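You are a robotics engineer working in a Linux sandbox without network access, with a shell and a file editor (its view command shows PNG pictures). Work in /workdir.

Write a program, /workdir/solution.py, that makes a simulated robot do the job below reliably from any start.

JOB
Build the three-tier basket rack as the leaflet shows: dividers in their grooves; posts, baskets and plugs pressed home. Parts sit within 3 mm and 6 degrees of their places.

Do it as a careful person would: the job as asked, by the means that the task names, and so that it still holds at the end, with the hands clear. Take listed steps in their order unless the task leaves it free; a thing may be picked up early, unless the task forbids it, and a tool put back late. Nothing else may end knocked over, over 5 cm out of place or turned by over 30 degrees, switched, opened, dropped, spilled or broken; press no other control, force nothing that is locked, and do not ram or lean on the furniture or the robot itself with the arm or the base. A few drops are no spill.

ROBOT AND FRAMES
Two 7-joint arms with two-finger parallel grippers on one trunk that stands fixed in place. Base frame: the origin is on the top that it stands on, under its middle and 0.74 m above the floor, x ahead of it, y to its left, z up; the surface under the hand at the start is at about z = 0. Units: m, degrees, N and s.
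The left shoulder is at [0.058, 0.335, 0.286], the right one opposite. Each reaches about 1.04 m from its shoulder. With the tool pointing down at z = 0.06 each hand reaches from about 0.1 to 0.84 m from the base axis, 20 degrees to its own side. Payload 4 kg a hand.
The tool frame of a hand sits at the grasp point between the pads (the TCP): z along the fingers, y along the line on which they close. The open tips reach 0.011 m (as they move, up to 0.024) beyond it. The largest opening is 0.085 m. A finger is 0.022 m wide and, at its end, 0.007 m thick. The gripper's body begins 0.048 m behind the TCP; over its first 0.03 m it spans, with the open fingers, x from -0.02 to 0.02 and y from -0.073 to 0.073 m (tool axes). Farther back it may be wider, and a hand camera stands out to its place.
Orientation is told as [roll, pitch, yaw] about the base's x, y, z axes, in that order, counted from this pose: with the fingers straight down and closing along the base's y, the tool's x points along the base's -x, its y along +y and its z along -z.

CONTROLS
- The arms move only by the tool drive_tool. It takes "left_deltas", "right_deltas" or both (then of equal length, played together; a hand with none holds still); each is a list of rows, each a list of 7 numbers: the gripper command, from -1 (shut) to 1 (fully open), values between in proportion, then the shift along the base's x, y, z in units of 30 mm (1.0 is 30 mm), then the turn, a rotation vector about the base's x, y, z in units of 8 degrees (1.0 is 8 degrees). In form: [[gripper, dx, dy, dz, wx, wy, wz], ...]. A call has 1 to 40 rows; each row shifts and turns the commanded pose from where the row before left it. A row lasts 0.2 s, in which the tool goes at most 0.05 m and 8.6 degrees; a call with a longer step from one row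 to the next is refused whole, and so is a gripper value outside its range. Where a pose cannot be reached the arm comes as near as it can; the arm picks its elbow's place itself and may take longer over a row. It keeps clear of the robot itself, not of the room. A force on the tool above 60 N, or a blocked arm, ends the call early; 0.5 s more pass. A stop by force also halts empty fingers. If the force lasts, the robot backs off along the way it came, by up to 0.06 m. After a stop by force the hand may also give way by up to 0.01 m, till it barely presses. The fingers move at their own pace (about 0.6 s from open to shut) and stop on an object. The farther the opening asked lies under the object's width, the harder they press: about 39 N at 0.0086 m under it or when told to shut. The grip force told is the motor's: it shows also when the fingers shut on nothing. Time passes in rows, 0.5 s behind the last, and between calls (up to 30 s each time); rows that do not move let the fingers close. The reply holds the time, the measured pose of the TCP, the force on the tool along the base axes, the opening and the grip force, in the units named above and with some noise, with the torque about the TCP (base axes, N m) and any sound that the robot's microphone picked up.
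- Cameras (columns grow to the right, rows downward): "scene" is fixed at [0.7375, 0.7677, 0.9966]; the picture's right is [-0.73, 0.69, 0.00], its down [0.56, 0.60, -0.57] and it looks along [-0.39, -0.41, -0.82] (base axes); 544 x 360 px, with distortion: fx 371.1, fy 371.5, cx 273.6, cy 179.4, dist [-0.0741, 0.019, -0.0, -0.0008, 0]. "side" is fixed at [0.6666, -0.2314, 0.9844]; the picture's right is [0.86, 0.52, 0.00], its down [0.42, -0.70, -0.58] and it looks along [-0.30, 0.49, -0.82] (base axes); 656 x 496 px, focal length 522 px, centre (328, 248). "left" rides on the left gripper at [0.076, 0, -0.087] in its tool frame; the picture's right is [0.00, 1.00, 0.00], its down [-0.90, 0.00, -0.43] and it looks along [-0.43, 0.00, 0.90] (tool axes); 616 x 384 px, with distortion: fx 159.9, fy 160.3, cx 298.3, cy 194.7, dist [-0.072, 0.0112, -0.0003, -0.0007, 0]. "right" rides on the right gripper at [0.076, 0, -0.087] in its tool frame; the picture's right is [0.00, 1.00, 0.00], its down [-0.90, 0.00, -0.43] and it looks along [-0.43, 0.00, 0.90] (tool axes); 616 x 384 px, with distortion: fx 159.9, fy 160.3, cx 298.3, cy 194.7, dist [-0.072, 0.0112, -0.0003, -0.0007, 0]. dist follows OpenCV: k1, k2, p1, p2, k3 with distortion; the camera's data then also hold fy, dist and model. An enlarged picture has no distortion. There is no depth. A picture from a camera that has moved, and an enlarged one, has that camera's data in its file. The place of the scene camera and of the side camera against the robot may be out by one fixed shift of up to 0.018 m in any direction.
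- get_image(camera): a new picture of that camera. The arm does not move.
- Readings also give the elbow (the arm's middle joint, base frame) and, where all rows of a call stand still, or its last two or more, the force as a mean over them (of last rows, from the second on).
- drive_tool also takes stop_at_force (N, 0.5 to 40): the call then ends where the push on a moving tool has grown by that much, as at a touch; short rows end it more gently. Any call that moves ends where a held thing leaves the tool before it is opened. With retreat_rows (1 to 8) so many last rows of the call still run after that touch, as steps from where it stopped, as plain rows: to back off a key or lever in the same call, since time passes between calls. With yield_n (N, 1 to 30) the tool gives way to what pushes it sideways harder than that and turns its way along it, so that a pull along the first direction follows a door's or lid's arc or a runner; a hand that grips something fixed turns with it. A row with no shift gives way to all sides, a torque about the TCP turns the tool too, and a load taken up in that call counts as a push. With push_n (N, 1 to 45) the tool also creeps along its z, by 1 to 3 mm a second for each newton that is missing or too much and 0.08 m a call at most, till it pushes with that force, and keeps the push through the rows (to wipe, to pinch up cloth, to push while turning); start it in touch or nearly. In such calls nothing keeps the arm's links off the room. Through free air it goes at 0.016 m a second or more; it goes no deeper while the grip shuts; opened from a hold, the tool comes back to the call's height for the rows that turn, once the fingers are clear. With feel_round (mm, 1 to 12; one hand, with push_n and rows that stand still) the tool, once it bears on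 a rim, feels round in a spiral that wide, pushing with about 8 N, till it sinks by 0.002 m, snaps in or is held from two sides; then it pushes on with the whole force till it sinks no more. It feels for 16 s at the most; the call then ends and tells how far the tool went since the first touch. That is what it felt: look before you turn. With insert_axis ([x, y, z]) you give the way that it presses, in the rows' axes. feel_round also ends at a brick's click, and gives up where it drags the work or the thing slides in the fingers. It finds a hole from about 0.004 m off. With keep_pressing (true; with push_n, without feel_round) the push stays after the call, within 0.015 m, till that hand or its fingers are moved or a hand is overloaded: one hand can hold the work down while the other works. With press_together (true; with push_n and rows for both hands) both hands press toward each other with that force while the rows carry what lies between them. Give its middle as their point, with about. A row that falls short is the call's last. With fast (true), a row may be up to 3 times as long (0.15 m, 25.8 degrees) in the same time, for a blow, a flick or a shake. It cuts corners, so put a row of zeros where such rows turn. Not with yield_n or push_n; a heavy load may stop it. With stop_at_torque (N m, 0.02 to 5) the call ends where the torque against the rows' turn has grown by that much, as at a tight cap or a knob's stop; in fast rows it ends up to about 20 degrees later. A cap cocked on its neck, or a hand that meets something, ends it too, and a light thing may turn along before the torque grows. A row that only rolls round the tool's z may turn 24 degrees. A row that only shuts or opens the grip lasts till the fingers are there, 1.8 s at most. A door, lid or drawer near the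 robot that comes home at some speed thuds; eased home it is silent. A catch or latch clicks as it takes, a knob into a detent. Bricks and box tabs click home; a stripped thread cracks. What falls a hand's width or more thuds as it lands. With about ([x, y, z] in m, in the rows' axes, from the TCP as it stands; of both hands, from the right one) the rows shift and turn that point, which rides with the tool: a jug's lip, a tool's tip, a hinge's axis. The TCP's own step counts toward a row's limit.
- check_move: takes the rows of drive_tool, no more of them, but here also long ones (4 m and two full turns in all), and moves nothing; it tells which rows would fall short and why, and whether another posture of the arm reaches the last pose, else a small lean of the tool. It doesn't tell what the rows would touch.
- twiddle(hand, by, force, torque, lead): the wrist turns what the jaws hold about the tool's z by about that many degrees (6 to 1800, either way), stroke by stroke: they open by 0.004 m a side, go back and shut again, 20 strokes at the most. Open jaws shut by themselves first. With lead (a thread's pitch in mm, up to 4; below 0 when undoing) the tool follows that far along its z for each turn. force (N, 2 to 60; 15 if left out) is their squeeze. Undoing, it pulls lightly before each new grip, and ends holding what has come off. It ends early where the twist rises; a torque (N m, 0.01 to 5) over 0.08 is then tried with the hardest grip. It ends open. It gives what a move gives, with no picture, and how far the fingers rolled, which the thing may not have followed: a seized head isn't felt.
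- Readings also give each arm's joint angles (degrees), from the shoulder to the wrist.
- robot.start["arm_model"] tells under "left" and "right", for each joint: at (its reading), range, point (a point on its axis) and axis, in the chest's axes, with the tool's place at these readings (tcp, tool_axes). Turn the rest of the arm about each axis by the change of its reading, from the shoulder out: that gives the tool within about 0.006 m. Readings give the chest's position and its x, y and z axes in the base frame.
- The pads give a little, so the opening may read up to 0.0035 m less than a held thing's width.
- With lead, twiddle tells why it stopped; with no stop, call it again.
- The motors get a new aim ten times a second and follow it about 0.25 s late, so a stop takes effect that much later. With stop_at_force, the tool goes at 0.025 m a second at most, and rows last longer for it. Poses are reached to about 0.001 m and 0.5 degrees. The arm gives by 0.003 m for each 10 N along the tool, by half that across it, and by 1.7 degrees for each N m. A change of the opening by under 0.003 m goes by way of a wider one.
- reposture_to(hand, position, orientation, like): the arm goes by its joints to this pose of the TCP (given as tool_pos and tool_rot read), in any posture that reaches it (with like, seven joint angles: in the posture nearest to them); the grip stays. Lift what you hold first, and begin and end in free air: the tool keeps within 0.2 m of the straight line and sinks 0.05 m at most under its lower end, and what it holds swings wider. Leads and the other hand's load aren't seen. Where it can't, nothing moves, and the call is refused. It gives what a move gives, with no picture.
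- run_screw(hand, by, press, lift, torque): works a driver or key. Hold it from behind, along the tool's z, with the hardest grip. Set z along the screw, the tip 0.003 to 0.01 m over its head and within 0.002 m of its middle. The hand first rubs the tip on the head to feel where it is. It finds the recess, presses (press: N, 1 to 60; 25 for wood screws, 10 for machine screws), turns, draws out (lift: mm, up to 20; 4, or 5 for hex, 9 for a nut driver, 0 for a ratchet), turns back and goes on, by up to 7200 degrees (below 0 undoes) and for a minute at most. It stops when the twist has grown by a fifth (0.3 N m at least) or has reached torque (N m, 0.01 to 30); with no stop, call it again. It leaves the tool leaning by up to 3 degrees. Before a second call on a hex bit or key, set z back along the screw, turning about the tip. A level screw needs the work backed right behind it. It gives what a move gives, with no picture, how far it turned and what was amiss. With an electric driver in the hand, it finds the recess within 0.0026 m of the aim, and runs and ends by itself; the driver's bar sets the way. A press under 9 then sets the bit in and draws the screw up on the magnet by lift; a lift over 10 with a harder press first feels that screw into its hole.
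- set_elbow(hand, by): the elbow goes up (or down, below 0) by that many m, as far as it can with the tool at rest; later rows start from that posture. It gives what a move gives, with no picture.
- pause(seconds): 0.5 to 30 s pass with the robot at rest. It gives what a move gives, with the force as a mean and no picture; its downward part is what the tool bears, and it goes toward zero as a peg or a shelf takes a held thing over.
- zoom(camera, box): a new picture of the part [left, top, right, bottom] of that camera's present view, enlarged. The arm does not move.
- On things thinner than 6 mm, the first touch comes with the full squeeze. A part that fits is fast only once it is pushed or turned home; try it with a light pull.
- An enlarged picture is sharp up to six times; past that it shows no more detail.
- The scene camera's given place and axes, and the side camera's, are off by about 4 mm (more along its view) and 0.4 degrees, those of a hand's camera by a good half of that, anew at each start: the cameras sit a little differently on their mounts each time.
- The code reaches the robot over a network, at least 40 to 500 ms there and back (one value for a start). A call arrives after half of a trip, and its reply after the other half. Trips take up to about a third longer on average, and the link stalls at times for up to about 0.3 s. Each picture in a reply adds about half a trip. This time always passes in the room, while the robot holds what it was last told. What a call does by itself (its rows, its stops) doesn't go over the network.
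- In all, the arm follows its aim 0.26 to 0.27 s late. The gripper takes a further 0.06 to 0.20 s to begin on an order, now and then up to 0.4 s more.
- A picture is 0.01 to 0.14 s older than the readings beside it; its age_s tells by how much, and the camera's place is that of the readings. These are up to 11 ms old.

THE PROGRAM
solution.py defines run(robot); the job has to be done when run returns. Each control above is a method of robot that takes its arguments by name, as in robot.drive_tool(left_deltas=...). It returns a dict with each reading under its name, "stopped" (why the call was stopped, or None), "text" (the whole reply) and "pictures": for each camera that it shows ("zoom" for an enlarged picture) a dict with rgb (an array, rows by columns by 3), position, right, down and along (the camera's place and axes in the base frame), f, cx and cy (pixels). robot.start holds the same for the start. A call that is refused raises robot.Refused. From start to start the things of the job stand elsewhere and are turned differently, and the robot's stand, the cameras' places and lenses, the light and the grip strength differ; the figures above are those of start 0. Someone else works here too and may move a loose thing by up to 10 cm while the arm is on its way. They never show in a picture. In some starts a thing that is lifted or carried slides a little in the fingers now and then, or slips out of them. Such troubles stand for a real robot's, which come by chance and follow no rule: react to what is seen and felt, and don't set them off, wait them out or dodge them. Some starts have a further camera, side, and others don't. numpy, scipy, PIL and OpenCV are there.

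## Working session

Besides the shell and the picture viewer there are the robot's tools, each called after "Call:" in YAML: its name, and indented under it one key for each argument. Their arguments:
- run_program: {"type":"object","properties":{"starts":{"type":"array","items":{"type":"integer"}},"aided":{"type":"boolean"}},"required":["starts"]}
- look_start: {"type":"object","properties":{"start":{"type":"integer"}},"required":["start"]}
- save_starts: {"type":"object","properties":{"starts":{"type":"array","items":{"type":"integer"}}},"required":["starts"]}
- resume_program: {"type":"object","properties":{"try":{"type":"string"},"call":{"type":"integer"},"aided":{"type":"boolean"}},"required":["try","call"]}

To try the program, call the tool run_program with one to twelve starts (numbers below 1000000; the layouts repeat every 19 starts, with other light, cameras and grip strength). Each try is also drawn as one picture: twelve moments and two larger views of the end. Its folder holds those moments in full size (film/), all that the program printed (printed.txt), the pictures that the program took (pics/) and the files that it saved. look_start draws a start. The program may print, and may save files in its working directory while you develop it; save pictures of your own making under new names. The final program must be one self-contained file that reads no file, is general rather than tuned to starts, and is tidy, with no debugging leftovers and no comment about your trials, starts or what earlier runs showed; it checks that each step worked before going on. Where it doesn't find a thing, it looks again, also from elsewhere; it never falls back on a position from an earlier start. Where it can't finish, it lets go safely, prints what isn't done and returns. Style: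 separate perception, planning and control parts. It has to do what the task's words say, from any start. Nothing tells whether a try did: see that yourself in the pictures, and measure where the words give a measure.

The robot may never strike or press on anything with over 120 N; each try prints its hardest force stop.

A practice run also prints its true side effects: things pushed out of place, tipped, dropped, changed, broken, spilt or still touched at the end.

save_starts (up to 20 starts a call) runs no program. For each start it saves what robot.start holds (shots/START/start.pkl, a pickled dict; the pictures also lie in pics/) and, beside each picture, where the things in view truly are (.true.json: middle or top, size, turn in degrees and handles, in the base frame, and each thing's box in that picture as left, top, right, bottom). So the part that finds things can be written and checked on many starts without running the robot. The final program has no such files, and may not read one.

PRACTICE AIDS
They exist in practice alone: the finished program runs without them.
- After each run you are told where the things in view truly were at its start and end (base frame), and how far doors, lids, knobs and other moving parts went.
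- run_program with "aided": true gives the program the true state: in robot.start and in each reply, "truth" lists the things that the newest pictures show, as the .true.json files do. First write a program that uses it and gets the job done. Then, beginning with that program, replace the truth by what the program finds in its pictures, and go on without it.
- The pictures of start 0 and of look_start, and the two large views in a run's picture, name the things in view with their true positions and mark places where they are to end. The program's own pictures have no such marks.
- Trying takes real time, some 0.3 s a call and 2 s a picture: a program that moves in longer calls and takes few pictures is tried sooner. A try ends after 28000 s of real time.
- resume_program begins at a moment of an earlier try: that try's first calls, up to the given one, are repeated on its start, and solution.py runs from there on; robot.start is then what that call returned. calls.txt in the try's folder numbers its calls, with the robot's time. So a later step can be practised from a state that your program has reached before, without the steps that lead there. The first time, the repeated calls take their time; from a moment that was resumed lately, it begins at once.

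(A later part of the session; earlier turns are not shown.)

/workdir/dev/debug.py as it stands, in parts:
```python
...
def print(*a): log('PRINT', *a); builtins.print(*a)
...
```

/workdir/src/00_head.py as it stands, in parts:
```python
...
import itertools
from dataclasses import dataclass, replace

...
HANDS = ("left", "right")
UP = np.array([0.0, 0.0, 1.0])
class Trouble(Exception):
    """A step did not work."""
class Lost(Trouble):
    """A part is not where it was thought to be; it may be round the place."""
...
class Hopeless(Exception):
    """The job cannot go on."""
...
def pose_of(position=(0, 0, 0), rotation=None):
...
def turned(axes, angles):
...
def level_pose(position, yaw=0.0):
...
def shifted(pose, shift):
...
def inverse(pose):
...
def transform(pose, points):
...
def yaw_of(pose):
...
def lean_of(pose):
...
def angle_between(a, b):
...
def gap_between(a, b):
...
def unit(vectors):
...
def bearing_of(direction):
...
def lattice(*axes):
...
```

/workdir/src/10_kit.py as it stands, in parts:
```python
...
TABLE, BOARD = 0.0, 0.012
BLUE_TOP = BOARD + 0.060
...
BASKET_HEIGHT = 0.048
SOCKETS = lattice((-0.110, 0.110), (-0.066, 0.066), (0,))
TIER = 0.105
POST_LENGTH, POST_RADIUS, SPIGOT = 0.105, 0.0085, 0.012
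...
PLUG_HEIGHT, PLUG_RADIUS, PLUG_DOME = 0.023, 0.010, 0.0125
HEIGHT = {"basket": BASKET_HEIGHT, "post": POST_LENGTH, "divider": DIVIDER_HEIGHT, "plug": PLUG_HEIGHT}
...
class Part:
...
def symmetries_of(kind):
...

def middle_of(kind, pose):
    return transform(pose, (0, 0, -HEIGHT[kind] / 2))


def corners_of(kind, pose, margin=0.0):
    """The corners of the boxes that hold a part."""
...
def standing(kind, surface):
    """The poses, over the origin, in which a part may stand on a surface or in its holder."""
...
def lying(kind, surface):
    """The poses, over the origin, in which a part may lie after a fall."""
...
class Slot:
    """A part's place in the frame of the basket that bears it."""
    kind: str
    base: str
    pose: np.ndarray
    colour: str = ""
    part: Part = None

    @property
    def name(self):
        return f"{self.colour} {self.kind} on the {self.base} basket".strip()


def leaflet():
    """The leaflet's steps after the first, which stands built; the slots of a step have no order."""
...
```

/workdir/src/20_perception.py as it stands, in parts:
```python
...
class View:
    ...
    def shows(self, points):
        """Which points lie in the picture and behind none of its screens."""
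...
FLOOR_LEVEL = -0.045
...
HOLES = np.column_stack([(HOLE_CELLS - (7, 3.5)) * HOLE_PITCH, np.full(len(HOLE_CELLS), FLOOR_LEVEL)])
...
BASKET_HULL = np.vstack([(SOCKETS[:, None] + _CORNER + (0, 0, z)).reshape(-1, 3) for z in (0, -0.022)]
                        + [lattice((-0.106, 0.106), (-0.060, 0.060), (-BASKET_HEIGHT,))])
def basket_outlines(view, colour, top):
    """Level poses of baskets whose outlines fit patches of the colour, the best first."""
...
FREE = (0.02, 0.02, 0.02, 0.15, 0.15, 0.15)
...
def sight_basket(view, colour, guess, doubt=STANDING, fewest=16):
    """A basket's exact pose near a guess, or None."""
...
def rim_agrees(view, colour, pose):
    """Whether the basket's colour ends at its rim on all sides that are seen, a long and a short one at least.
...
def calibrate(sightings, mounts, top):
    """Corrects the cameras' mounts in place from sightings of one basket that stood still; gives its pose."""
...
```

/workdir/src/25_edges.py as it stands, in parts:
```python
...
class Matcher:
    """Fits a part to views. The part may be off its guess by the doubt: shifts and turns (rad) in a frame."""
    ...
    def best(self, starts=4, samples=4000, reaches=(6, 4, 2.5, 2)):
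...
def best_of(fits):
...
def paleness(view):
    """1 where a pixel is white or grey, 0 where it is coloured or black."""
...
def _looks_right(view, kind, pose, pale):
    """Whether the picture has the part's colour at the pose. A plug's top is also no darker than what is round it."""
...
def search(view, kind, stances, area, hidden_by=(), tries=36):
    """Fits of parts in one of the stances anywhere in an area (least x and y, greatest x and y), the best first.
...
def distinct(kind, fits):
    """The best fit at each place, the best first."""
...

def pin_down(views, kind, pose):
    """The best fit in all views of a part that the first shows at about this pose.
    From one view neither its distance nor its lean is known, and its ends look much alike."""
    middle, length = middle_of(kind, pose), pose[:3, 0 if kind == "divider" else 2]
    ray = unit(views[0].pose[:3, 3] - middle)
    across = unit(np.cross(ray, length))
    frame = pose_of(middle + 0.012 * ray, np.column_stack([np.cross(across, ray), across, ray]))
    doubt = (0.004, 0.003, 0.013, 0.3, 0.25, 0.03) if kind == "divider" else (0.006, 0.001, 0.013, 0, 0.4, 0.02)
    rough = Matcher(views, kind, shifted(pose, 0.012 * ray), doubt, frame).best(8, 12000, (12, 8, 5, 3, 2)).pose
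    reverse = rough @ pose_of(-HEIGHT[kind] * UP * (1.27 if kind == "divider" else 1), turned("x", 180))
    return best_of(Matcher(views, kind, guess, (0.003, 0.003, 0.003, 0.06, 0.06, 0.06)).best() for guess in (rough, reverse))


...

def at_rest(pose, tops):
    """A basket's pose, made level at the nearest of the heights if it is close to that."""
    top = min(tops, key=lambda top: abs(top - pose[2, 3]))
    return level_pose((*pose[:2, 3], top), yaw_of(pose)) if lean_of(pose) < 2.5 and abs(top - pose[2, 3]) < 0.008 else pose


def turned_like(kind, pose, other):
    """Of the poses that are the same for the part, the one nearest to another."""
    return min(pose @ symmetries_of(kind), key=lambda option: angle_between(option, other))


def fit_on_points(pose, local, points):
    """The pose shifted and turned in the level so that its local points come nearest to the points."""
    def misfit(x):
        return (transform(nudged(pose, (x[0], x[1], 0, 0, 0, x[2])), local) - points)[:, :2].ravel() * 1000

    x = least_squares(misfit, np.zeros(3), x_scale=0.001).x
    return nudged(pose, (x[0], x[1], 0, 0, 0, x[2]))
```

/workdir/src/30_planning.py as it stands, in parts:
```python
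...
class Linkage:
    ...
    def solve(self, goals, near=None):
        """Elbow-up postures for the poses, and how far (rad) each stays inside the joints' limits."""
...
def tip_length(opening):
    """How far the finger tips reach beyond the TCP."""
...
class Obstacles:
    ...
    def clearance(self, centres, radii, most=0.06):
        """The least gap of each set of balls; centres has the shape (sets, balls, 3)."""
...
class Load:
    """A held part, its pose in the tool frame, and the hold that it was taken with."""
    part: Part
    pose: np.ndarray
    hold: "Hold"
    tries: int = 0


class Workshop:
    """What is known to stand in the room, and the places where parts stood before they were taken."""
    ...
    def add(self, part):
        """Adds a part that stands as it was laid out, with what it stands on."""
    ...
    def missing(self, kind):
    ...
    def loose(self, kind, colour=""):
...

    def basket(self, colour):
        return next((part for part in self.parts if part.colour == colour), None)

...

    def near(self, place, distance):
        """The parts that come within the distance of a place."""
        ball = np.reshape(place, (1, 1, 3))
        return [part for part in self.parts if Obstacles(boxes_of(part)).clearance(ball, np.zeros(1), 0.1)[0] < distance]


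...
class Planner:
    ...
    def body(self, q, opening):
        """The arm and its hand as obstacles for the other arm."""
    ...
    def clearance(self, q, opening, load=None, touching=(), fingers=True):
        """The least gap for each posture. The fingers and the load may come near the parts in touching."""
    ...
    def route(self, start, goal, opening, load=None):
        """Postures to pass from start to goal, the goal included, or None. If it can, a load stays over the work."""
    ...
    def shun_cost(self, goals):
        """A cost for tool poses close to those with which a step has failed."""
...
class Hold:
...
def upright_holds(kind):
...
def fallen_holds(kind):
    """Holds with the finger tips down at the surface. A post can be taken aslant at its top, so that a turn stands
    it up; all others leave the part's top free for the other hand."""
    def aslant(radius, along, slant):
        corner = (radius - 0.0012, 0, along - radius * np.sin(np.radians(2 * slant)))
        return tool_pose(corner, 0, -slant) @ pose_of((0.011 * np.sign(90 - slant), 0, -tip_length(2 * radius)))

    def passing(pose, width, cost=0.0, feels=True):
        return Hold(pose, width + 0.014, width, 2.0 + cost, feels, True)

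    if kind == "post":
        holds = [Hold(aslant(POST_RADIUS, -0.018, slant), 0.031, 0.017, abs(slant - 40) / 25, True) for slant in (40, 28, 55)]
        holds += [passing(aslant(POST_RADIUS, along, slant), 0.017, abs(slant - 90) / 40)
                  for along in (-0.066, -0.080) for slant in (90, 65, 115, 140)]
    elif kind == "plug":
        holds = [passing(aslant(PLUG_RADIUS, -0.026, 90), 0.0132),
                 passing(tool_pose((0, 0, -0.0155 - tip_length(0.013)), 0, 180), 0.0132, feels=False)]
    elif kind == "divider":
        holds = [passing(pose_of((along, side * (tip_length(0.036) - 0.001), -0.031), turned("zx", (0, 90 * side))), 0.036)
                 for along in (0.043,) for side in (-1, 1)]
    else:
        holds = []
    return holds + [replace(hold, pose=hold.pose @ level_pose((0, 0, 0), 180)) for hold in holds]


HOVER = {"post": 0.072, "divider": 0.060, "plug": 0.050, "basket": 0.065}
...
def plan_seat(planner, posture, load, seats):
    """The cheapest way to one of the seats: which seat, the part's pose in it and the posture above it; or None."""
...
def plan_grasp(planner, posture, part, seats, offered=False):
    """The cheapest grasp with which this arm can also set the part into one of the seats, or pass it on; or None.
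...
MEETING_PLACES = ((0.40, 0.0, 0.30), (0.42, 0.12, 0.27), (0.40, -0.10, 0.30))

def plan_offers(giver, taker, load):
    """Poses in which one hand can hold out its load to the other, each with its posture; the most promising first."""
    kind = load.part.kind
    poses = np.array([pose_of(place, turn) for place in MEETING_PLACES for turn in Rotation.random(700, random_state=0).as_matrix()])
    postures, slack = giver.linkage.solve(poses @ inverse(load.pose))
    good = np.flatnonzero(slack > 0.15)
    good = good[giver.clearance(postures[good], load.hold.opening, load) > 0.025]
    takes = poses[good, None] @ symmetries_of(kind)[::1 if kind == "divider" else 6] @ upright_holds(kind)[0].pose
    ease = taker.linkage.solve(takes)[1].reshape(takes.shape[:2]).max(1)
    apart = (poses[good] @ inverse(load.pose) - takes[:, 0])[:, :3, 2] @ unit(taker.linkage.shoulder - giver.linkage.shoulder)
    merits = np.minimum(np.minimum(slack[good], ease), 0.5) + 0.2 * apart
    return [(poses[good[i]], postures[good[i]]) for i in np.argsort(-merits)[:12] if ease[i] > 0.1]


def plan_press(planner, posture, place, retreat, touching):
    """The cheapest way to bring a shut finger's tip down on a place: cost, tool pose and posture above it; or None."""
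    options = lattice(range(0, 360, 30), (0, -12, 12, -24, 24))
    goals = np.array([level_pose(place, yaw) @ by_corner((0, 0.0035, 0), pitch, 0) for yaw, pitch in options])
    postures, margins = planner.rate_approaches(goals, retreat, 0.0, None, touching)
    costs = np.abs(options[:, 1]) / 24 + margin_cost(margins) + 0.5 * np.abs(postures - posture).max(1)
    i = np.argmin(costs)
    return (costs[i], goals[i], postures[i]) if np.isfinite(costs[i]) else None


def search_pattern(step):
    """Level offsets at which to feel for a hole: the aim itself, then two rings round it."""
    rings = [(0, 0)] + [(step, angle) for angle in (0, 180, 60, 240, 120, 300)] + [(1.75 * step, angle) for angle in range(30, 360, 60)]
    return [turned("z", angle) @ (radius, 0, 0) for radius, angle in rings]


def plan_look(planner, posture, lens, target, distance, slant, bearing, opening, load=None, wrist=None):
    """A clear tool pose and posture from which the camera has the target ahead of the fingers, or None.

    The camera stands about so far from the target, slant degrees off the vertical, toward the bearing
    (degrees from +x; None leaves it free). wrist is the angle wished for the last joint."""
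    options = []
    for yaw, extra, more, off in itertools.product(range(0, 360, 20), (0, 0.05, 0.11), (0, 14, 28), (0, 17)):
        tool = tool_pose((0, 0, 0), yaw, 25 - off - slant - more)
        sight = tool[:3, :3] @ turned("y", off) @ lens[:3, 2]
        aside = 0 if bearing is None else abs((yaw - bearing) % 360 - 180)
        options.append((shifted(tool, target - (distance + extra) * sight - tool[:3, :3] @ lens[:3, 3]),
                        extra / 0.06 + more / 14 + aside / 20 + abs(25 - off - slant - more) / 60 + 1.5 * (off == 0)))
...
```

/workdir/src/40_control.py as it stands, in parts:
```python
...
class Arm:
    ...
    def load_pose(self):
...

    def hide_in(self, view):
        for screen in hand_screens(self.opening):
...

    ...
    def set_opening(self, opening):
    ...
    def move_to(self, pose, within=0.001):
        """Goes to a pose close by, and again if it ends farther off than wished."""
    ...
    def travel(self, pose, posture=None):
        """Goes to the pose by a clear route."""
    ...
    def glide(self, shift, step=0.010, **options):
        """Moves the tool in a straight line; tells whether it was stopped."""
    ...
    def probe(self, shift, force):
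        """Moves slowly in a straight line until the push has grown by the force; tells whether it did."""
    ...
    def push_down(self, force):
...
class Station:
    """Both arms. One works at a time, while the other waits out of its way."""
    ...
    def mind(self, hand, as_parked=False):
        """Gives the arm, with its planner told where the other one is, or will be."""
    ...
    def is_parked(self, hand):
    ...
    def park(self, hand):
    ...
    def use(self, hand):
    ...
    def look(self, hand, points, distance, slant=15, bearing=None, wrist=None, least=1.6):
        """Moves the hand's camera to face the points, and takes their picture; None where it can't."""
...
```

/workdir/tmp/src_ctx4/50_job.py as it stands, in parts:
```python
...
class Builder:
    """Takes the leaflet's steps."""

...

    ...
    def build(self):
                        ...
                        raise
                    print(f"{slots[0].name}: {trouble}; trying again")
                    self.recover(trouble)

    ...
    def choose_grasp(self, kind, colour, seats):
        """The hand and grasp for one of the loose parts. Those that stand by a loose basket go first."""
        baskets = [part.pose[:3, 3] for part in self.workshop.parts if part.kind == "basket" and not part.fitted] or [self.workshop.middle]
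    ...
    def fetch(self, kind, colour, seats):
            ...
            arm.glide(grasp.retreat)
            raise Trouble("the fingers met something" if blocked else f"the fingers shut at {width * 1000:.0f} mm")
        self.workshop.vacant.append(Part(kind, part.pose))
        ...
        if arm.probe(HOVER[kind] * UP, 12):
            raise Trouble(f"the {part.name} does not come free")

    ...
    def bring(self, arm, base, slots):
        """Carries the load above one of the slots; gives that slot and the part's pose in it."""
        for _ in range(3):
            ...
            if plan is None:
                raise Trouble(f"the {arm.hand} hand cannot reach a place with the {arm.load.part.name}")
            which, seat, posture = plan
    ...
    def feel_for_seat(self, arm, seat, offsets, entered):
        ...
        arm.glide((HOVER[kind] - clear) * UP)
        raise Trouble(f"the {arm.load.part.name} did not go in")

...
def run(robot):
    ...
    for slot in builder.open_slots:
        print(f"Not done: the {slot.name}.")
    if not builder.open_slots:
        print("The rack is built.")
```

```bash
cd /workdir && cat > src/50_scout.py <<'EOF'
# ======================================================================================
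# Looking: where the cameras go, and what is made of their pictures
# ======================================================================================

def area_corners(area, height=BOARD):
    return lattice(area[::2], area[1::2], (height,))


def area_around(place, reach):
    return np.r_[place[:2] - reach, place[:2] + reach]


def area_of(points):
    return np.r_[points[:, :2].min(0), points[:, :2].max(0)]


class Scout:
    """Points the cameras, and keeps the workshop up to date with what they see."""

    AREA = (0.08, -0.29, 0.54, 0.79)
    GROUND_TOPS = (BOARD + BASKET_HEIGHT, TABLE + BASKET_HEIGHT)

    def __init__(self, station, workshop):
        self.station, self.workshop = station, workshop

    def _look(self, points, distance, slant, bearing=None, least=2.0):
        """A picture of the points by the handier camera, or else by the other; None where neither can."""
        leftness = np.mean(points, 0)[1] - 0.22 + 0.12 * (self.station.is_parked("right") - self.station.is_parked("left"))
        for hand in HANDS[::1 if leftness > 0 else -1]:
            self.station.use(hand)
            view = self.station.look(hand, points, distance, slant, bearing, least=least)
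            if view:
                return view
        return None

    def _sweep(self, bearing):
        """Pictures of the work area strip by strip, each with the area that it shows."""
        x0, y0, x1, y1 = self.AREA
        for low, high in itertools.pairwise(np.linspace(y0, y1, 5)):
            view = self._look(area_corners((x0, low, x1, high)), 0.42, 25, bearing)
            if view:
                yield view, (x0, max(y0, low - 0.14), x1, min(y1, high + 0.14))

    # --- The kit as it is laid out ---

    def survey(self):
        """Finds the kit. Until it is known, the arms keep above its tallest part."""
        workshop = self.workshop
        workshop.ground.pose = pose_of((BOARD + POST_LENGTH) * UP)
        fits = {"post": [], "divider": [], "plug": []}
        for bearings in ((35, -35), (0,), (75, -75)):
            shots = [shot for bearing in bearings for shot in self._sweep(bearing)]
            for colour in ("blue", "pink", "yellow"):
                if not workshop.basket(colour):
                    self._note_basket(colour, [view for view, _ in shots])
            for kind in filter(workshop.missing, fits):
                stances = standing(kind, BOARD) + (standing(kind, TABLE) if kind == "plug" else [])
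                fits[kind] += [fit for view, area in shots for fit in search(view, kind, stances, area, workshop.bulky)]
                self._note(kind, fits[kind])
            if not any(map(workshop.missing, ("basket", "post", "divider"))):
                break
        workshop.ground.pose = pose_of(BOARD * UP)
        if not workshop.basket("blue"):
            raise Hopeless("the blue basket is not to be seen")

    def _note_basket(self, colour, views):
        pose = find_basket(views, colour, (BLUE_TOP,) if colour == "blue" else self.GROUND_TOPS)
        if pose is not None:
            self.workshop.add(Part("basket", self._calibrate(pose) if colour == "blue" else pose, colour, colour == "blue"))

    def _note(self, kind, fits):
        """Adds the parts that several pictures show at one place, as far as such parts are still missing."""
        for pose in agreed_on(kind, fits):
            if self.workshop.missing(kind) and self.workshop.is_free(middle_of(kind, pose)):
                self.workshop.add(Part(kind, pose))

    def _calibrate(self, pose):
        """Corrects the cameras' mounts by the blue basket, which stands at about the pose; gives its exact pose."""
        sightings = []
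        for hand in HANDS:
            self.station.use(hand)
            for wrist, distance, slant in ((-100, 0.20, 10), (-30, 0.27, 45), (35, 0.32, 8), (100, 0.22, 30)):
                view = self.station.look(hand, transform(pose, BASKET_HULL), distance, slant, wrist=wrist)
                sightings.append(view and sight_basket(view, "blue", pose, FREE))
        sightings = [sighting for sighting in sightings if sighting and gap_between(sighting.pose, pose) < 0.012]
        if len(sightings) < 4:
            raise Hopeless("the blue basket is not seen well enough to set the cameras by it")
        return calibrate(sightings, [self.station.cameras[hand].mount for hand in HANDS], BLUE_TOP)

    # --- A part that was moved or has fallen ---

    def _shots(self, place):
        """Pictures from all sides of a place, if one is given, and then of the whole work area. Each comes with
        the area that it shows and with the basket that it looks into, if any."""
        def into(baskets, bearing):
            for basket in baskets:
                rim = transform(basket.pose, SOCKETS)
                yield self._look(rim, 0.27, 15, bearing, 1.6), area_of(rim), basket

        baskets = self.workshop.open_baskets
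        for bearing in (40, -50, 130, -140) if place is not None else ():
            area = area_around(place, 0.16)
            yield self._look(area_corners(area), 0.34, 20, bearing), area, None
            yield from into([basket for basket in baskets if np.hypot(*(basket.pose[:2, 3] - place[:2])) < 0.22], bearing)
        for bearing in (35, -35, 90, -90):
            yield from ((view, area, None) for view, area in self._sweep(bearing))
            yield from into(baskets, bearing)

    def _candidates(self, kind, view, area, basket):
        """The poses at which a picture seems to show a part that is not yet known, the likeliest first."""
        if basket:
            floor = basket.pose[2, 3] + FLOOR_LEVEL
            stances = standing(kind, floor) + lying(kind, floor + 0.15 * HEIGHT[kind])
            known = [part for part in self.workshop.bulky if part.kind not in ("basket", "leg")]
        else:
            stances, known = standing(kind, BOARD) + standing(kind, TABLE) + lying(kind, BOARD), self.workshop.bulky
        return [fit.pose for fit in search(view, kind, stances, area, known)[:2] if fit.support > 0.36]

    def _examine(self, kind, pose, view):
        """The exact pose of a part that a picture seems to show, from close pictures of it; None if it is not there."""
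        facing = bearing_of(pose[:3, 0 if kind == "divider" else 2]) + 90
        looks = [self._look(corners_of(kind, pose, 0.025), 0.21, 28, facing + turn, 1.6) for turn in (0, 90, 180)]
        views = [view, *filter(None, looks)]
        fit = pin_down(views, kind, pose)
        return settled(kind, fit.pose) if len(views) > 1 and fit.support > 0.4 and looks_right_in(views, kind, fit.pose) else None

    def _poses_seen(self, kind, colour, place, seats):
        """The exact poses at which a missing part is seen, as the search goes on: above its seats first."""
        for seat in seats:
            if kind != "basket" and place is not None and np.hypot(*(seat[:2, 3] - place[:2])) < 0.03:
                yield self.inspect(kind, colour, seat)
        tried = []
        for view, area, basket in self._shots(place):
            if view and kind == "basket":
                yield find_basket([view], colour, (*self.GROUND_TOPS, *(seat[2, 3] for seat in seats)))
            elif view:
                for pose in self._candidates(kind, view, area, basket):
                    if sum(np.linalg.norm(middle_of(kind, pose) - other) < 0.025 for other in tried) < 2:
                        tried.append(middle_of(kind, pose))
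                        yield self._examine(kind, pose, view)

    def find(self, kind, colour, place, seats):
        """Looks for a missing part, first round the place where it last was; gives it, or None."""
        for pose in self._poses_seen(kind, colour, place, seats):
            if pose is not None and self.workshop.is_free(middle_of(kind, pose)):
                self.workshop.parts.append(Part(kind, pose, colour, examined=True))
                return self.workshop.parts[-1]
        return None

    # --- Measuring and checking ---

    def confirm(self, hand, part):
        """Whether the hand's camera sees a loose part stand about where it was; if so, its pose is brought up to date."""
        camera, kind = self.station.cameras[hand], part.kind
        if lean_of(part.pose) > 2:
            return False
        if kind == "basket":
            view = camera.view(corners_of(kind, part.pose, 0.012), 1.3)
            sighting = sight_basket(view, part.colour, part.pose, FREE, 40)
            if not (sighting and rim_agrees(view, part.colour, sighting.pose)):
                return False
            pose = at_rest(sighting.pose, self.GROUND_TOPS)
        else:
            view = camera.view(corners_of(kind, part.pose, 0.02))
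            fits = search(view, kind, standing(kind, BOARD) + standing(kind, TABLE), area_around(part.pose[:3, 3], 0.015), tries=8)
            if not (fits and fits[0].support > 0.48):
                return False
            pose = fits[0].pose
        part.pose = turned_like(kind, pose, part.pose)
        return True

    def measure_basket(self, basket, view):
        """Brings the place of a basket of the rack up to date, if the picture shows its floor."""
        sighting = sight_basket(view, basket.colour, basket.pose)
        if sighting and gap_between(sighting.pose, basket.pose) < 0.008:
            basket.pose = sighting.pose

    def measure_posts(self, basket):
        """Where the next basket has to go, in this one's frame, to meet the tops of the posts."""
        places = [pose_of(socket + (POST_LENGTH - SPIGOT) * UP) for socket in SOCKETS]
        view = self._look(np.vstack([corners_of("post", basket.pose @ place, 0.008) for place in places]), 0.29, 0, least=1.5)
        if view is None:
            return pose_of(TIER * UP)
        self.measure_basket(basket, view)
        tops = []
        for place in places:
            guess = basket.pose @ place
            fit = Matcher([view], "post", guess, (0.001, 0.001, 0.0003, 0.012, 0.012, 0), guess @ pose_of(-POST_LENGTH * UP)).best()
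            tops.append((fit.pose if fit.support > 0.4 else guess)[:3, 3])
        return fit_on_points(pose_of(TIER * UP), SOCKETS, transform(inverse(basket.pose), tops))

    def _side_view(self, arm, points):
        """A picture of what an arm holds, taken by the other hand's camera from the side of a finger; or None."""
        other = self.station.other(arm.hand)
        side = arm.pose[:3, 1] * np.sign(arm.pose[:3, 1] @ (other.linkage.shoulder - arm.pose[:3, 3]))
        view = self.station.look(other.hand, points, 0.30, 55, bearing_of(side))
        self.station.mind(arm.hand)
        if view:
            arm.hide_in(view)
        return view

    def measure_load(self, arm):
        """Finds how a held part sits in the fingers. Where that is in doubt, the other hand's camera looks as well."""
        load, camera = arm.load, self.station.cameras[arm.hand]
        kind, guess = load.part.kind, arm.load_pose
        if kind == "basket":
            sighting = sight_basket(camera.view(transform(guess, HOLES)), load.part.colour, guess, FREE)
            if sighting:
                arm.correct_load(sighting.pose)
            return
        corners = corners_of(kind, guess, 0.012)
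        views = [(kind != "divider" or load.hold.passing) and camera.view(corners), load.doubts and self._side_view(arm, corners)]
        views = list(filter(None, views))
        if views:
            fit = Matcher(views, kind, guess, (0.003, 0.0005, 0.003, 0.004, 0.06, 0.004), arm.pose @ pose_of(0.012 * UP)).best()
            if fit.support > 0.4 and (load.doubts or max(misplacement(kind, fit.pose, guess)) > 0.0025):
                arm.correct_load(fit.pose)

    def inspect(self, kind, colour, seat):
        """The pose of a part that should be in its seat, as pictures show it; None if it is not about there."""
        if kind == "basket":
            for bearing in (None, 90, -90):
                view = self._look(transform(seat, SOCKETS), 0.22, 10, bearing, 1.6)
                sighting = view and sight_basket(view, colour, seat, FREE, 40)
                if sighting:
                    return sighting.pose
            return None
        view = self._look(corners_of(kind, seat, 0.02), 0.22, 30, yaw_of(seat) + 90 if kind == "divider" else None)
        if view is None:
            return None
        fit = Matcher([view], kind, seat, (0.002, 0.002, 0.002, 0.04, 0.04, 0.03 * (kind == "divider"))).best()
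        if fit.support > 0.3 and is_home(kind, fit.pose, seat) and looks_right_in([view], kind, fit.pose):
            return fit.pose
        return self._examine(kind, seat, view)


EOF
cat > src/60_job.py <<'EOF'
# ======================================================================================
# The job
# ======================================================================================

class Builder:
    """Takes the leaflet's steps."""

    ENTRY = {"post": SPIGOT, "plug": PLUG_HEIGHT - PLUG_DOME, "basket": 0.010, "divider": 0.045}
    MOST_FAILURES = 12

    def __init__(self, robot):
        self.workshop = Workshop()
        self.station = Station(robot, self.workshop)
        self.scout = Scout(self.station, self.workshop)
        self.steps = leaflet()

    @property
    def open_slots(self):
        return [slot for step in self.steps for slot in step if not slot.filled]

    @property
    def loaded_arm(self):
        return next((arm for arm in self.station.arms.values() if arm.load), None)

    def seat_of(self, slot):
        return self.workshop.basket(slot.base).pose @ slot.pose

    def build(self):
        self.scout.survey()
        for step in self.steps:
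            failures, trouble = 0, None
            while slots := [slot for slot in step if not slot.filled]:
                try:
                    if trouble:
                        self.recover(trouble, slots)
                    else:
                        self.fill_one(slots)
                    trouble = None
                except Trouble as new:
                    failures, trouble = failures + 1, new
                    print(f"{slots[0].name}: {trouble}")
                    if failures > self.MOST_FAILURES:
                        raise Hopeless("a step keeps failing") from trouble

    def recover(self, trouble, slots):
        """Finds a lost part again; puts one down with which the hand keeps failing."""
        if isinstance(trouble, Lost):
            self.workshop.parts.remove(trouble.part)
            part = self.scout.find(trouble.part.kind, trouble.part.colour, trouble.place, [self.seat_of(slot) for slot in slots])
            for slot in slots:
                if part and has_entered(part.kind, part.pose, self.seat_of(slot)):
                    self.secure(part, slot)
        elif self.loaded_arm:
            self.loaded_arm.load.doubts += 1
            if self.loaded_arm.load.doubts > 2:
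                self.put_down(self.loaded_arm)

    def fill_one(self, slots):
        kind, colour, base = slots[0].kind, slots[0].colour, self.workshop.basket(slots[0].base)
        if not self.loaded_arm:
            if kind == "basket":
                slots[0].pose = self.scout.measure_posts(base)
            self.fetch(kind, colour, [self.seat_of(slot) for slot in slots])
        if self.loaded_arm.load.hold.passing:
            self.hand_over(self.loaded_arm, [self.seat_of(slot) for slot in slots])
        self.insert(self.loaded_arm, *self.bring(self.loaded_arm, base, slots))

    # --- Taking a part ---

    def choose_grasp(self, kind, colour, seats):
        """The hand and grasp for one of the loose parts."""
        if not self.workshop.loose(kind, colour) and not self.scout.find(kind, colour, None, seats):
            raise Hopeless(f"a {colour or 'further'} {kind} is not to be seen")
        for part in self.workshop.in_turn(kind, colour):
            grasps = {hand: plan_grasp(self.station.mind(hand, True).planner, self.station.arms[hand].posture, part, seats)
                      for hand in HANDS}
            for hand in sorted(filter(grasps.get, HANDS), key=lambda hand: grasps[hand].cost + 0.6 * self.station.is_parked(hand)):
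                arm, grasp = self.station.arms[hand], grasps[hand]
                if arm.planner.route(arm.posture, grasp.posture, grasp.hold.opening):
                    return hand, grasp
        raise Lost(part, "cannot be taken where it is thought to be")

    def fetch(self, kind, colour, seats):
        """Takes and lifts a loose part, after a last look at it."""
        hand, grasp = self.choose_grasp(kind, colour, seats)
        arm, part = self.station.use(hand), grasp.part
        arm.set_opening(grasp.hold.opening)
        above = shifted(grasp.pose, grasp.retreat + 0.06 * (kind == "divider" and not part.examined) * grasp.pose[:3, 1])
        arm.travel(above, arm.linkage.solve(above, near=grasp.posture)[0][0])
        examined, part.examined = part.examined, False
        if not examined and not self.scout.confirm(hand, part):
            raise Lost(part, "is not where it was seen")
        load = self.grip(arm, grasp)
        self.workshop.vacant.append(Part(kind, part.pose))
        arm.load = load
        if arm.probe(grasp.retreat, 12):
            arm.probe((grasp.pose - arm.pose)[:3, 3], 4)
            self.let_go(arm, arm.load_pose, False)
            raise Lost(part, "does not come free")

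    def grip(self, arm, grasp):
        """Moves the open fingers round a part and shuts them on it; gives the load."""
        hold, way = grasp.hold, -unit(grasp.retreat)
        arm.move_to(shifted(grasp.pose, grasp.retreat))
        goal = shifted(grasp.pose, -0.008 * hold.feels * way)
        arm.probe((goal - arm.pose)[:3, 3], 6)
        blocked = (goal - arm.pose)[:3, 3] @ way > 0.003
        if not blocked:
            if gap_between(goal, arm.pose) > 0.0012:
                arm.move_to(goal)
            if hold.feels:
                arm.probe(0.012 * way, 2.5)
            arm.set_opening(0)
        if blocked or abs(arm.opening - hold.width) > min(0.004, 0.6 * hold.width):
            width = arm.opening
            arm.planner.shunned.append(grasp.pose)
            arm.set_opening(hold.opening)
            arm.glide(grasp.retreat)
            raise Trouble("the fingers met something" if blocked else f"the fingers shut at {width * 1000:.0f} mm")
        miss = (inverse(arm.pose) @ grasp.pose)[:3, 3] * (1, 0, 1)
        return Load(grasp.part, shifted(inverse(hold.pose), miss), hold, int(lean_of(grasp.part.pose) > 2))

    def hand_over(self, giver, seats):
        """Passes a part that was picked up from a fall to the other hand, which takes it by its top."""
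        taker, load = self.station.other(giver.hand), giver.load
        places = seats + [place.pose for place in self.workshop.vacant if place.kind == load.part.kind]
        self.station.use(giver.hand)
        offer = plan_offer(giver.planner, taker.planner, giver.posture, taker.posture, load, places)
        if offer is None:
            raise Trouble(f"the hands cannot meet to pass the {load.part.name}")
        giver.travel(*offer)
        self.scout.measure_load(giver)
        planner = self.station.mind(taker.hand).planner
        grasp = plan_grasp(planner, taker.posture, load.part, seats, True) or plan_grasp(planner, taker.posture, load.part, places, True)
        if grasp is None:
            raise Trouble(f"the {taker.hand} hand cannot get at the {load.part.name}")
        taker.set_opening(grasp.hold.opening)
        taker.travel(shifted(grasp.pose, grasp.retreat), grasp.posture)
        taken = self.grip(taker, grasp)
        giver.load, taker.load = None, replace(taken, doubts=1)
        giver.set_opening(load.hold.opening)
        giver.glide(-0.06 * giver.pose[:3, 2])

    # --- Putting it in ---

    def bring(self, arm, base, slots):
        """Carries the load above one of the slots; gives that slot and the part's pose in it."""
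        kind = arm.load.part.kind
        for _ in range(3):
            plan = plan_seat(self.station.use(arm.hand).planner, arm.posture, arm.load, [self.seat_of(slot) for slot in slots])
            if plan is None:
                raise Trouble(f"the {arm.hand} hand cannot reach a place with the {arm.load.part.name}")
            which, seat, posture = plan
            local, before = inverse(base.pose) @ seat, arm.load.pose
            arm.travel(shifted(seat @ inverse(before), HOVER[kind] * UP), posture)
            self.scout.measure_load(arm)
            if angle_between(before, arm.load.pose) < 5:
                break
        if kind != "basket":
            self.scout.measure_basket(base, self.station.cameras[arm.hand].view(transform(base.pose, HOLES), 2))
        return slots[which], base.pose @ local

    def _has_gone_in(self, arm, seat):
        """Whether a load that has touched down is in its place; a post or plug is pressed to find out."""
        kind = arm.load.part.kind
        if kind == "basket":
            self.scout.measure_load(arm)
            return (transform(arm.load_pose, SOCKETS)[:, 2] - seat[2, 3]).max() < 0.0075
        if kind != "divider":
            arm.push_down(14)
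        return -0.012 < arm.load_pose[2, 3] - seat[2, 3] < (0.008 if kind == "divider" else 0.005)

    def insert(self, arm, slot, seat):
        """Lowers the load into its place, feeling round for it if it does not go in, and lets go of it there."""
        kind, snaps = slot.kind, self.station.link.snaps
        clear = self.ENTRY[kind] + 0.007
        for offset in search_pattern(kind, seat, arm.load.doubts):
            arm.move_to(shifted(seat @ inverse(arm.load.pose), offset + clear * UP), 0.0007)
            if arm.probe(-(clear + 0.008) * UP, 4) and self._has_gone_in(arm, seat):
                break
            arm.probe((seat[2, 3] + clear - arm.load_pose[2, 3]) * UP, 8)
        else:
            arm.glide((HOVER[kind] - clear) * UP)
            raise Trouble(f"the {arm.load.part.name} did not go in")
        part = self.let_go(arm, seat, True)
        if kind in ("post", "plug") and self.station.link.snaps > snaps:
            slot.filled = True
        else:
            self.secure(part, slot)

    def let_go(self, arm, pose, fitted):
        part, hold, arm.load = arm.load.part, arm.load.hold, None
        part.pose, part.fitted = pose, fitted
        arm.set_opening(hold.opening)
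        arm.glide(HOVER[part.kind] * UP)
        return part

    def secure(self, part, slot):
        """Makes sure by sight and by pressing on it that a part which stands in its place is home."""
        kind, seat = part.kind, turned_like(part.kind, self.seat_of(slot), part.pose)
        part.fitted, felt_home = False, False
        for presses in range(3):
            pose = self.scout.inspect(kind, part.colour, seat)
            if pose is None:
                raise Lost(part, "is not in its place")
            part.pose, part.examined = pose, True
            if not has_entered(kind, pose, seat):
                break
            if (felt_home and lean_of(pose) < 1.5) or (is_home(kind, pose, seat) and (presses or kind == "divider")):
                part.pose, part.fitted, slot.filled = shifted(seat, (pose - seat)[:3, 3] * (1, 1, 0)), True, True
                return
            felt_home = self.press(part, seat[2, 3] - pose[2, 3], self.workshop.basket(slot.base)) < 0.0015
        raise Trouble(f"the {part.name} is not home")

    def press(self, part, sink, base):
        """Presses a finger tip on the middle of a part that should sink by so much; gives how far it stayed above that."""
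        place, retreat = transform(part.pose, (0, 0, FLOOR_LEVEL if part.kind == "basket" else 0)), 0.035 * UP
        plans = {hand: plan_press(self.station.mind(hand, True).planner, self.station.arms[hand].posture, place, retreat, [part, base])
                 for hand in HANDS}
        hand = min(HANDS, key=lambda hand: plans[hand][0] + 1.5 * self.station.is_parked(hand) if plans[hand] else np.inf)
        if plans[hand] is None:
            raise Trouble(f"no hand reaches the top of the {part.name}")
        _, goal, posture = plans[hand]
        arm = self.station.use(hand)
        arm.set_opening(0)
        arm.travel(shifted(goal, retreat), posture)
        touched = arm.probe(-retreat + (sink - 0.004) * UP, 3)
        if touched:
            arm.push_down(14)
        height = arm.pose[2, 3] - goal[2, 3] - sink
        arm.glide(retreat + 0.02 * UP)
        return height if touched else np.inf

    # --- Letting go without a result ---

    def put_down(self, arm):
        """Sets the load back on a place from which such a part was taken."""
        kind = arm.load.part.kind
        places = [place for place in self.workshop.vacant if place.kind == kind]
        plan = plan_seat(self.station.use(arm.hand).planner, arm.posture, arm.load, [place.pose for place in places])
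        if plan is None:
            raise Trouble(f"there is no place to put the {arm.load.part.name} down")
        which, seat, posture = plan
        arm.travel(shifted(seat @ inverse(arm.load.pose), HOVER[kind] * UP), posture)
        arm.probe(-(HOVER[kind] + 0.005) * UP, 4)
        self.workshop.vacant.remove(places[which])
        self.let_go(arm, seat, False)

    def lower(self, arm):
        """Lowers the load where it is, until something bears it."""
        for _ in range(4):
            if arm.probe(-0.12 * UP, 4):
                break
        self.let_go(arm, arm.load_pose, False)

    def finish(self):
        """Leaves both hands empty and clear of the work."""
        for release in (self.put_down, self.lower):
            if self.loaded_arm:
                with reporting():
                    release(self.loaded_arm)
        for hand in HANDS:
            with reporting():
                self.station.park(hand)


@contextmanager
def reporting():
    try:
        yield
    except (Trouble, Hopeless) as trouble:
        print(f"Stopped: {trouble}.")


def run(robot):
    builder = Builder(robot)
    with reporting():
        builder.build()
    builder.finish()
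    for slot in builder.open_slots:
        print(f"Not done: the {slot.name}.")
    if not builder.open_slots:
        print("The rack is built.")
EOF
rm src/50_job.py
python - <<'EOF'
def edit(path,*pairs):
    s=open(path).read()
    for old,new in pairs:
        if isinstance(old,tuple): old=s[s.index(old[0]):s.index(old[1])]
        assert old in s,(path,old); s=s.replace(old,new,1)
    open(path,'w').write(s)
edit('src/00_head.py',('from dataclasses import','from contextlib import contextmanager\nfrom dataclasses import'))
edit('src/10_kit.py',('    part: Part = None\n','    filled: bool = False\n'),
('def middle_of(kind, pose):','''def turned_like(kind, pose, other):
    """Of the poses that are the same for the part, the one nearest to another."""
    return min(pose @ symmetries_of(kind), key=lambda option: angle_between(option, other))


def misplacement(kind, pose, seat):
    """The most that a part is off a seat to the side, and the most that it is too high or too low."""
    marks = {"basket": SOCKETS, "divider": lattice((-0.055, 0.055), (0,), (-0.013, -0.045))}.get(kind, [(0, 0, 0), -HEIGHT[kind] * UP])
    misses = transform(turned_like(kind, pose, seat), marks) - transform(seat, marks)
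    return np.linalg.norm(misses[:, :2], axis=1).max(), np.abs(misses[:, 2]).max()


def is_home(kind, pose, seat):
    return np.less(misplacement(kind, pose, seat), (0.0045, 0.0025)).all()


def has_entered(kind, pose, seat):
    return np.less(misplacement(kind, pose, seat), (0.006, 0.009)).all()


def middle_of(kind, pose):'''))
edit('src/25_edges.py',
(('def pin_down(','def at_rest('),'''def agreed_on(kind, fits):
    """The poses on which fits from several pictures agree, the surest first."""
    def weight(fit):
        return sum(other.support for other in fits if other.support > 0.4 and gap_between(fit.pose, other.pose) < 0.009)

    return [fit.pose for fit in sorted(distinct(kind, fits), key=weight, reverse=True) if weight(fit) > 0.9]


def pin_down(views, kind, pose):
    """The best fit in all views of a part that the first shows at about this pose.
    From one view neither its distance nor its lean is known, and its ends look much alike."""
    middle, length = middle_of(kind, pose), pose[:3, 0 if kind == "divider" else 2]
    ray = unit(views[0].pose[:3, 3] - middle)
    across = unit(np.cross(ray, length))
    frame = pose_of(middle + 0.012 * ray, np.column_stack([np.cross(across, ray), across, ray]))
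    doubt = (0.004, 0.003, 0.013, 0.3, 0.25, 0.03) if kind == "divider" else (0.006, 0.001, 0.013, 0, 0.4, 0.02)
    rough = Matcher(views, kind, shifted(pose, 0.012 * ray), doubt, frame).best(8, 12000, (12, 8, 5, 3, 2)).pose
    guesses = [rough, rough @ pose_of((0, 0, -0.062 if kind == "divider" else -HEIGHT[kind]), turned("x", 180))]
    if kind == "plug":
        guesses += [shifted(stance, middle_of(kind, rough) - middle_of(kind, stance)) for stance in standing(kind, 0) + lying(kind, 0)[::2]]
    swing = 0.15 if kind == "plug" else 0.06
    return best_of(Matcher(views, kind, guess, (0.003, 0.003, 0.003, swing, swing, swing)).best(3) for guess in guesses)


def looks_right_in(views, kind, pose):
    return np.mean([_looks_right(view, kind, pose, paleness(view)) for view in views]) >= 0.5


def settled(kind, pose):
    """A fitted pose, made upright if it nearly is; a lying post's or plug's with its x pointing down."""
    if lean_of(pose) < {"plug": 12, "post": 3, "divider": 3}[kind]:
        return level_pose(pose[:3, 3], yaw_of(pose))
    if kind == "divider" or abs(pose[2, 2]) > 0.97:
        return pose
    side = unit(np.cross(UP, pose[:3, 2]))
    return pose_of(pose[:3, 3], np.column_stack([np.cross(side, pose[:3, 2]), side, pose[:3, 2]]))


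def find_basket(views, colour, tops):
    """The pose of a basket that a picture shows as a whole, with its top at about one of the heights, or None."""
    sightings = [sight_basket(view, colour, guess, FREE, 30)
                 for view in views for top in tops for guess in basket_outlines(view, colour, top)]
    sightings = [sighting for sighting in sightings if sighting and rim_agrees(sighting.view, colour, sighting.pose)]
    return at_rest(max(sightings, key=lambda sighting: len(sighting.holes)).pose, tops) if sightings else None


'''),
(('def turned_like(','def fit_on_points('),''))
edit('src/30_planning.py',
('''    """A held part, its pose in the tool frame, and the hold that it was taken with."""''','''    """A held part, its pose in the tool frame, its hold, and how often there was cause to doubt that pose."""'''),
('    tries: int = 0','    doubts: int = 0'),
('''    def basket(self, colour):''','''    def in_turn(self, kind, colour):
        """The loose parts in the order in which to take them: one that was just found, then those by a loose basket."""
        baskets = [part.pose[:3, 3] for part in self.parts if part.kind == "basket" and not part.fitted] or [self.middle]
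        return sorted(self.loose(kind, colour), key=lambda part: (
            not (part.examined or part.fallen), np.linalg.norm(baskets - part.pose[:3, 3], axis=1).min()))

    def basket(self, colour):'''),
('''    def near(self, place, distance):''','''    def is_free(self, place):
        return not any(part.kind in ("post", "divider", "plug", "leg") for part in self.near(place, 0.001))

    def near(self, place, distance):'''),
('''passing(pose_of((along, side * (tip_length(0.036) - 0.001), -0.031), turned("zx", (0, 90 * side))), 0.036)
                 for along in (0.043,) for side in (-1, 1)]''','''passing(pose_of((0.043, side * (tip_length(0.036) - 0.001), -0.031), turned("x", 90 * side)), 0.036)
                 for side in (-1, 1)]'''),
(('def plan_offers(','def plan_press('),'''def plan_offer(giver, taker, giver_posture, taker_posture, load, seats):
    """A tool pose and posture in which one hand holds out its load so that the other can take it to a seat; or None."""
    kind = load.part.kind
    poses = np.array([pose_of(place, turn) for place in MEETING_PLACES for turn in Rotation.random(700, random_state=0).as_matrix()])
    gives = poses @ inverse(load.pose)
    postures, slack = giver.linkage.solve(gives)
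    good = np.flatnonzero(slack > 0.15)
    good = good[giver.clearance(postures[good], load.hold.opening, load) > 0.025]
    takes = poses[good, None] @ symmetries_of(kind)[::1 if kind == "divider" else 6] @ upright_holds(kind)[0].pose
    ease = taker.linkage.solve(takes)[1].reshape(takes.shape[:2]).max(1)
    facing = (gives[good] - takes[:, 0])[:, :3, 2] @ unit(taker.linkage.shoulder - giver.linkage.shoulder)
    merits = np.minimum(np.minimum(slack[good], ease), 0.5) + 0.2 * facing - taker.shun_cost(takes[:, 0])
    for i in good[np.argsort(-merits)[:12]]:
        taker.other_arm = giver.body(postures[i], load.hold.opening)
        if (plan_grasp(taker, taker_posture, replace(load.part, pose=poses[i]), seats, True)
                and giver.route(giver_posture, postures[i], load.hold.width, load)):
            return gives[i], postures[i]
    return None


'''),
(('def search_pattern(','def plan_look('),'''def search_pattern(kind, seat, doubts):
    """Level offsets at which to feel for a seat: the aim itself and, the more it is in doubt, rings round it."""
    if kind == "divider":
        return [across * seat[:3, 1] for across in (0, 0.002, -0.002, 0.004, -0.004)[:1 + 2 * doubts]]
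    rings = [(0, 0)] + [(1, angle) for angle in (0, 180, 60, 240, 120, 300)] + [(1.75, angle) for angle in range(30, 360, 60)]
    step = 0.0025 if kind == "basket" else 0.0032
    return [turned("z", angle) @ (radius * step, 0, 0) for radius, angle in rings[:1 + 6 * doubts]]


'''))
edit('src/40_control.py',
('''    def hide_in(self, view):''','''    def correct_load(self, pose):
        self.load.pose, self.load.part.pose = inverse(self.pose) @ pose, pose

    def hide_in(self, view):'''))
EOF
cat src/*.py > tmp/all.py; python -m pyflakes tmp/all.py 2>&1 | head; python -c "exec(open('tmp/all.py').read())"
```

```text
python3.13: No module named pyflakes
```

```bash
cd /workdir && for r in 0 1 9 10; do echo == $r; awk '/hover_basket/{f=1} f{print; n++} n>44{exit}' runs/013_start$r/log.txt | grep -v "repos\|zoom\|stopped in" | cut -c1-210 | sed -n 3,22p; done
```

```text
== 0
#126 t=238.1 l drive g=-1.00 d=[0. 0. 0.] n=1 {} -> [0.254, -0.057, 0.0506] [0.3, -0.1, 68.1] F[0.3, -0.5, 0.5] T[0.04, 0.2, -0.01] w=0.024 
#127 t=240.5 l drive g=-1.00 d=[ 0.  0. 65.] n=9 {} -> [0.2538, -0.0562, 0.1166] [-0.2, -0.1, 68.0] F[-0.3, -0.3, -1.6] T[-0.04, -0.04, 0.0] w=0.024 
  EXPECT basket [192.7 -31.5 102.4] [   0.2    0.1 -112. ]
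      TRUE pink basket [0.193, -0.032, 0.101] yaw 68.0 tilt 1
  INHAND (81, '[-0.2  1.6  0.8] [ 0.26 -0.18  0.24]')
  EXPECT basket [220.9 299.7 221.1] [  0.26  -0.18 -90.16]
      TRUE pink basket [0.22, 0.299, 0.219] yaw 90.0 tilt 1
  INHAND (67, '[ 0.3 -0.6 -0.5] [ 0.1   0.07 -0.08]')
  EXPECT basket [218.8 299.5 179.6] [  0.06  -0.11 -90.24]
      TRUE pink basket [0.218, 0.3, 0.178] yaw 90.0 tilt 0
  INHAND (67, '[0.3 0.3 0.3] [ 0.19  0.09 -0.09]')
  OFFSET (0.004, 0, 0)
   above seat mm [ 3.7 -1.3 10.2]
  EXPECT basket [222.5 297.7 165.1] [ -0.04  -0.02 -90.33]
      TRUE pink basket [0.222, 0.298, 0.163] yaw 90.0 tilt 0
  INHAND (65, '[-0.4  0.1  0.2] [ 0.15 -0.08  0.01]')
   above seat mm [ 3.8 -0.9 10.4]
#137 t=251.0 l drive g=-1.00 d=[ 0.  0. 12.] n=1 {} -> [0.2863, 0.2973, 0.1893] [0.5, 0.0, 89.5] F[-0.8, 0.4, -1.1] T[0.01, -0.08, 0.01] w=0.024 
  OFFSET (0.003, 0, 0)
   above seat mm [ 3.2 -0.6 10.3]
== 1
#130 t=246.0 l drive g=-1.00 d=[0. 0. 0.] n=1 {} -> [0.2049, 0.015, 0.0536] [-0.1, 0.0, 91.6] F[1.1, 0.2, 0.7] T[0.05, 0.02, 0.0] w=0.0242 
#131 t=248.4 l drive g=-1.00 d=[ 0.  0. 65.] n=9 {} -> [0.2054, 0.014, 0.1175] [-0.2, 0.1, 91.6] F[-0.1, -0.3, -0.7] T[0.0, -0.05, -0.01] w=0.0242 
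  EXPECT basket [139.5  12.1 103.3] [  0.2  -0.1 -88.4]
      TRUE pink basket [0.14, 0.012, 0.099] yaw -88.0 tilt 0
  INHAND (80, '[ 0.8  0.2 -1.2] [-0.09 -0.02  0.17]')
  EXPECT basket [221.  298.6 218.9] [ -0.29  -0.02 -90.03]
      TRUE pink basket [0.222, 0.299, 0.216] yaw -90.0 tilt 0
  INHAND (81, '[ 0.1 -0.   0. ] [ 0.3   0.11 -0.12]')
  EXPECT basket [220.5 299.3 179.7] [  0.01   0.09 -90.25]
      TRUE pink basket [0.221, 0.3, 0.177] yaw -90.0 tilt 0
  INHAND (77, '[ 0.2 -0.1  0.4] [ 0.3  -0.03  0.05]')
  OFFSET (-0.004, 0, 0)
   above seat mm [-3.7  0.2  7.6]
  EXPECT basket [216.9 299.2 162.3] [ -0.09   0.36 -90.21]
      TRUE pink basket [0.218, 0.3, 0.158] yaw -90.0 tilt 2
  INHAND (77, '[ 0.6 -0.7 -1.1] [0.83 1.56 0.12]')
   above seat mm [-4.4 -0.4  6.4]
#141 t=260.7 l drive g=-1.00 d=[0. 0. 0.] n=6 {'push_n': 10, 'insert_axis': [-0.0, -0.0, -1.0]} -> [0.2828, 0.299, 0.1717] [1.1, 0.8, 89.6] F[0.1, 0.7, 4.3] T[-0.29, 0.41, -0.01] w=0.0242 
   above seat mm [-4.3 -1.   2.3]
  EXPECT basket [216.5 298.2 157.1] [  0.24   0.82 -90.2 ]
== 9
#124 t=264.9 l drive g=-1.00 d=[0. 0. 0.] n=1 {} -> [0.2947, -0.0399, 0.0559] [0.1, -0.1, 95.0] F[-0.3, 0.2, -0.4] T[0.0, 0.05, -0.01] w=0.0246 
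#125 t=267.6 l drive g=-1.00 d=[ 0.  0. 65.] n=9 {} -> [0.2934, -0.0402, 0.1191] [0.0, -0.1, 95.0] F[0.4, 0.4, -1.1] T[0.0, -0.04, -0.03] w=0.0246 
  EXPECT basket [227.6 -45.9 105.1] [  0.    0.1 -85. ]
      TRUE pink basket [0.229, -0.047, 0.099] yaw 95.0 tilt 1
  INHAND (81, '[ 1.1  0.9 -1.7] [ 0.37 -0.14 -0.02]')
  EXPECT basket [222.3 297.3 218.6] [  0.67   0.06 -89.92]
      TRUE pink basket [0.222, 0.298, 0.214] yaw 90.0 tilt 1
  INHAND (61, '[-0.8 -0.9 -0.1] [ 0.07  0.12 -0.1 ]')
  EXPECT basket [221.4 298.  180.2] [  0.14  -0.12 -90.12]
      TRUE pink basket [0.222, 0.298, 0.176] yaw 90.0 tilt 0
  INHAND (53, '[-0.3 -0.1 -0.2] [ 0.14 -0.02  0.22]')
  OFFSET (0, -0.003, 0)
   above seat mm [ 0.2 -3.3 11.9]
  EXPECT basket [221.3 295.1 167.5] [ -0.22   0.16 -90.29]
      TRUE pink basket [0.222, 0.295, 0.163] yaw 90.0 tilt 0
  INHAND (53, '[ 0.1 -0.1  0.1] [ 0.03 -0.21 -0.  ]')
   above seat mm [ 0.2 -3.4 11.9]
#135 t=281.6 l drive g=-1.00 d=[ 0.  0. 12.] n=1 {} -> [0.2872, 0.2948, 0.1945] [0.6, -0.2, 89.6] F[0.7, 0.4, 0.1] T[0.0, -0.03, -0.02] w=0.0246 
  OFFSET (0, -0.002, 0)
   above seat mm [-0.  -2.  12.1]
== 10
#123 t=253.1 l drive g=-1.00 d=[0. 0. 0.] n=1 {} -> [0.2493, 0.0297, 0.0533] [0.3, -0.1, 116.8] F[0.4, -0.3, -0.5] T[0.04, 0.03, 0.02] w=0.0243 
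#124 t=255.7 l drive g=-1.00 d=[ 0.  0. 65.] n=9 {} -> [0.2494, 0.0296, 0.1185] [0.1, 0.0, 116.9] F[0.5, -0.1, -0.6] T[0.02, -0.02, 0.0] w=0.0243 
  EXPECT basket [190.5  -0.3 104.6] [ -0.1   0.  -63.1]
      TRUE pink basket [0.192, 0.0, 0.101] yaw 117.0 tilt 0
  INHAND (81, '[-0.4  0.2 -1. ] [ 0.04  0.02 -0.02]')
  EXPECT basket [220.2 300.2 217.9] [  0.04   0.02 -90.22]
      TRUE pink basket [0.221, 0.299, 0.215] yaw 90.0 tilt 0
  INHAND (78, '[ 0.3 -0.4 -0.3] [0.13 0.07 0.  ]')
  EXPECT basket [219.7 300.1 178.6] [  0.06   0.09 -90.21]
      TRUE pink basket [0.221, 0.299, 0.176] yaw 90.0 tilt 1
  INHAND (75, '[ 0.1 -0.1  0.2] [ 0.27 -0.02  0.01]')
  OFFSET (0, 0, 0)
   above seat mm [-0.6 -0.1 11.5]
  EXPECT basket [218.6 300.2 165.6] [ -0.47   0.17 -90.21]
      TRUE pink basket [0.22, 0.299, 0.163] yaw 90.0 tilt 0
  INHAND (73, '[-0.1 -0.2 -0.1] [-0.01 -0.08 -0.  ]')
   above seat mm [-0.7 -0.1 11.5]
#134 t=270.0 l drive g=-1.00 d=[ 0.  0. 12.] n=1 {} -> [0.2851, 0.2996, 0.1916] [0.5, 0.0, 89.8] F[0.0, 0.5, -0.4] T[0.02, -0.08, 0.0] w=0.0243 
#135 t=271.4 l drive g=0.05 d=[0. 0. 0.] n=1 {} -> [0.2851, 0.2996, 0.1914] [0.5, 0.0, 89.8] F[-0.2, 0.1, 0.0] T[0.02, -0.02, 0.01] w=0.0444 
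#136 t=273.4 l drive g=0.05 d=[ 0.  0. 65.] n=6 {} -> [0.2855, 0.2999, 0.2565] [0.4, 0.0, 89.8] F[0.1, 0.2, -0.7] T[0.01, 0.0, -0.01] w=0.0444 
```

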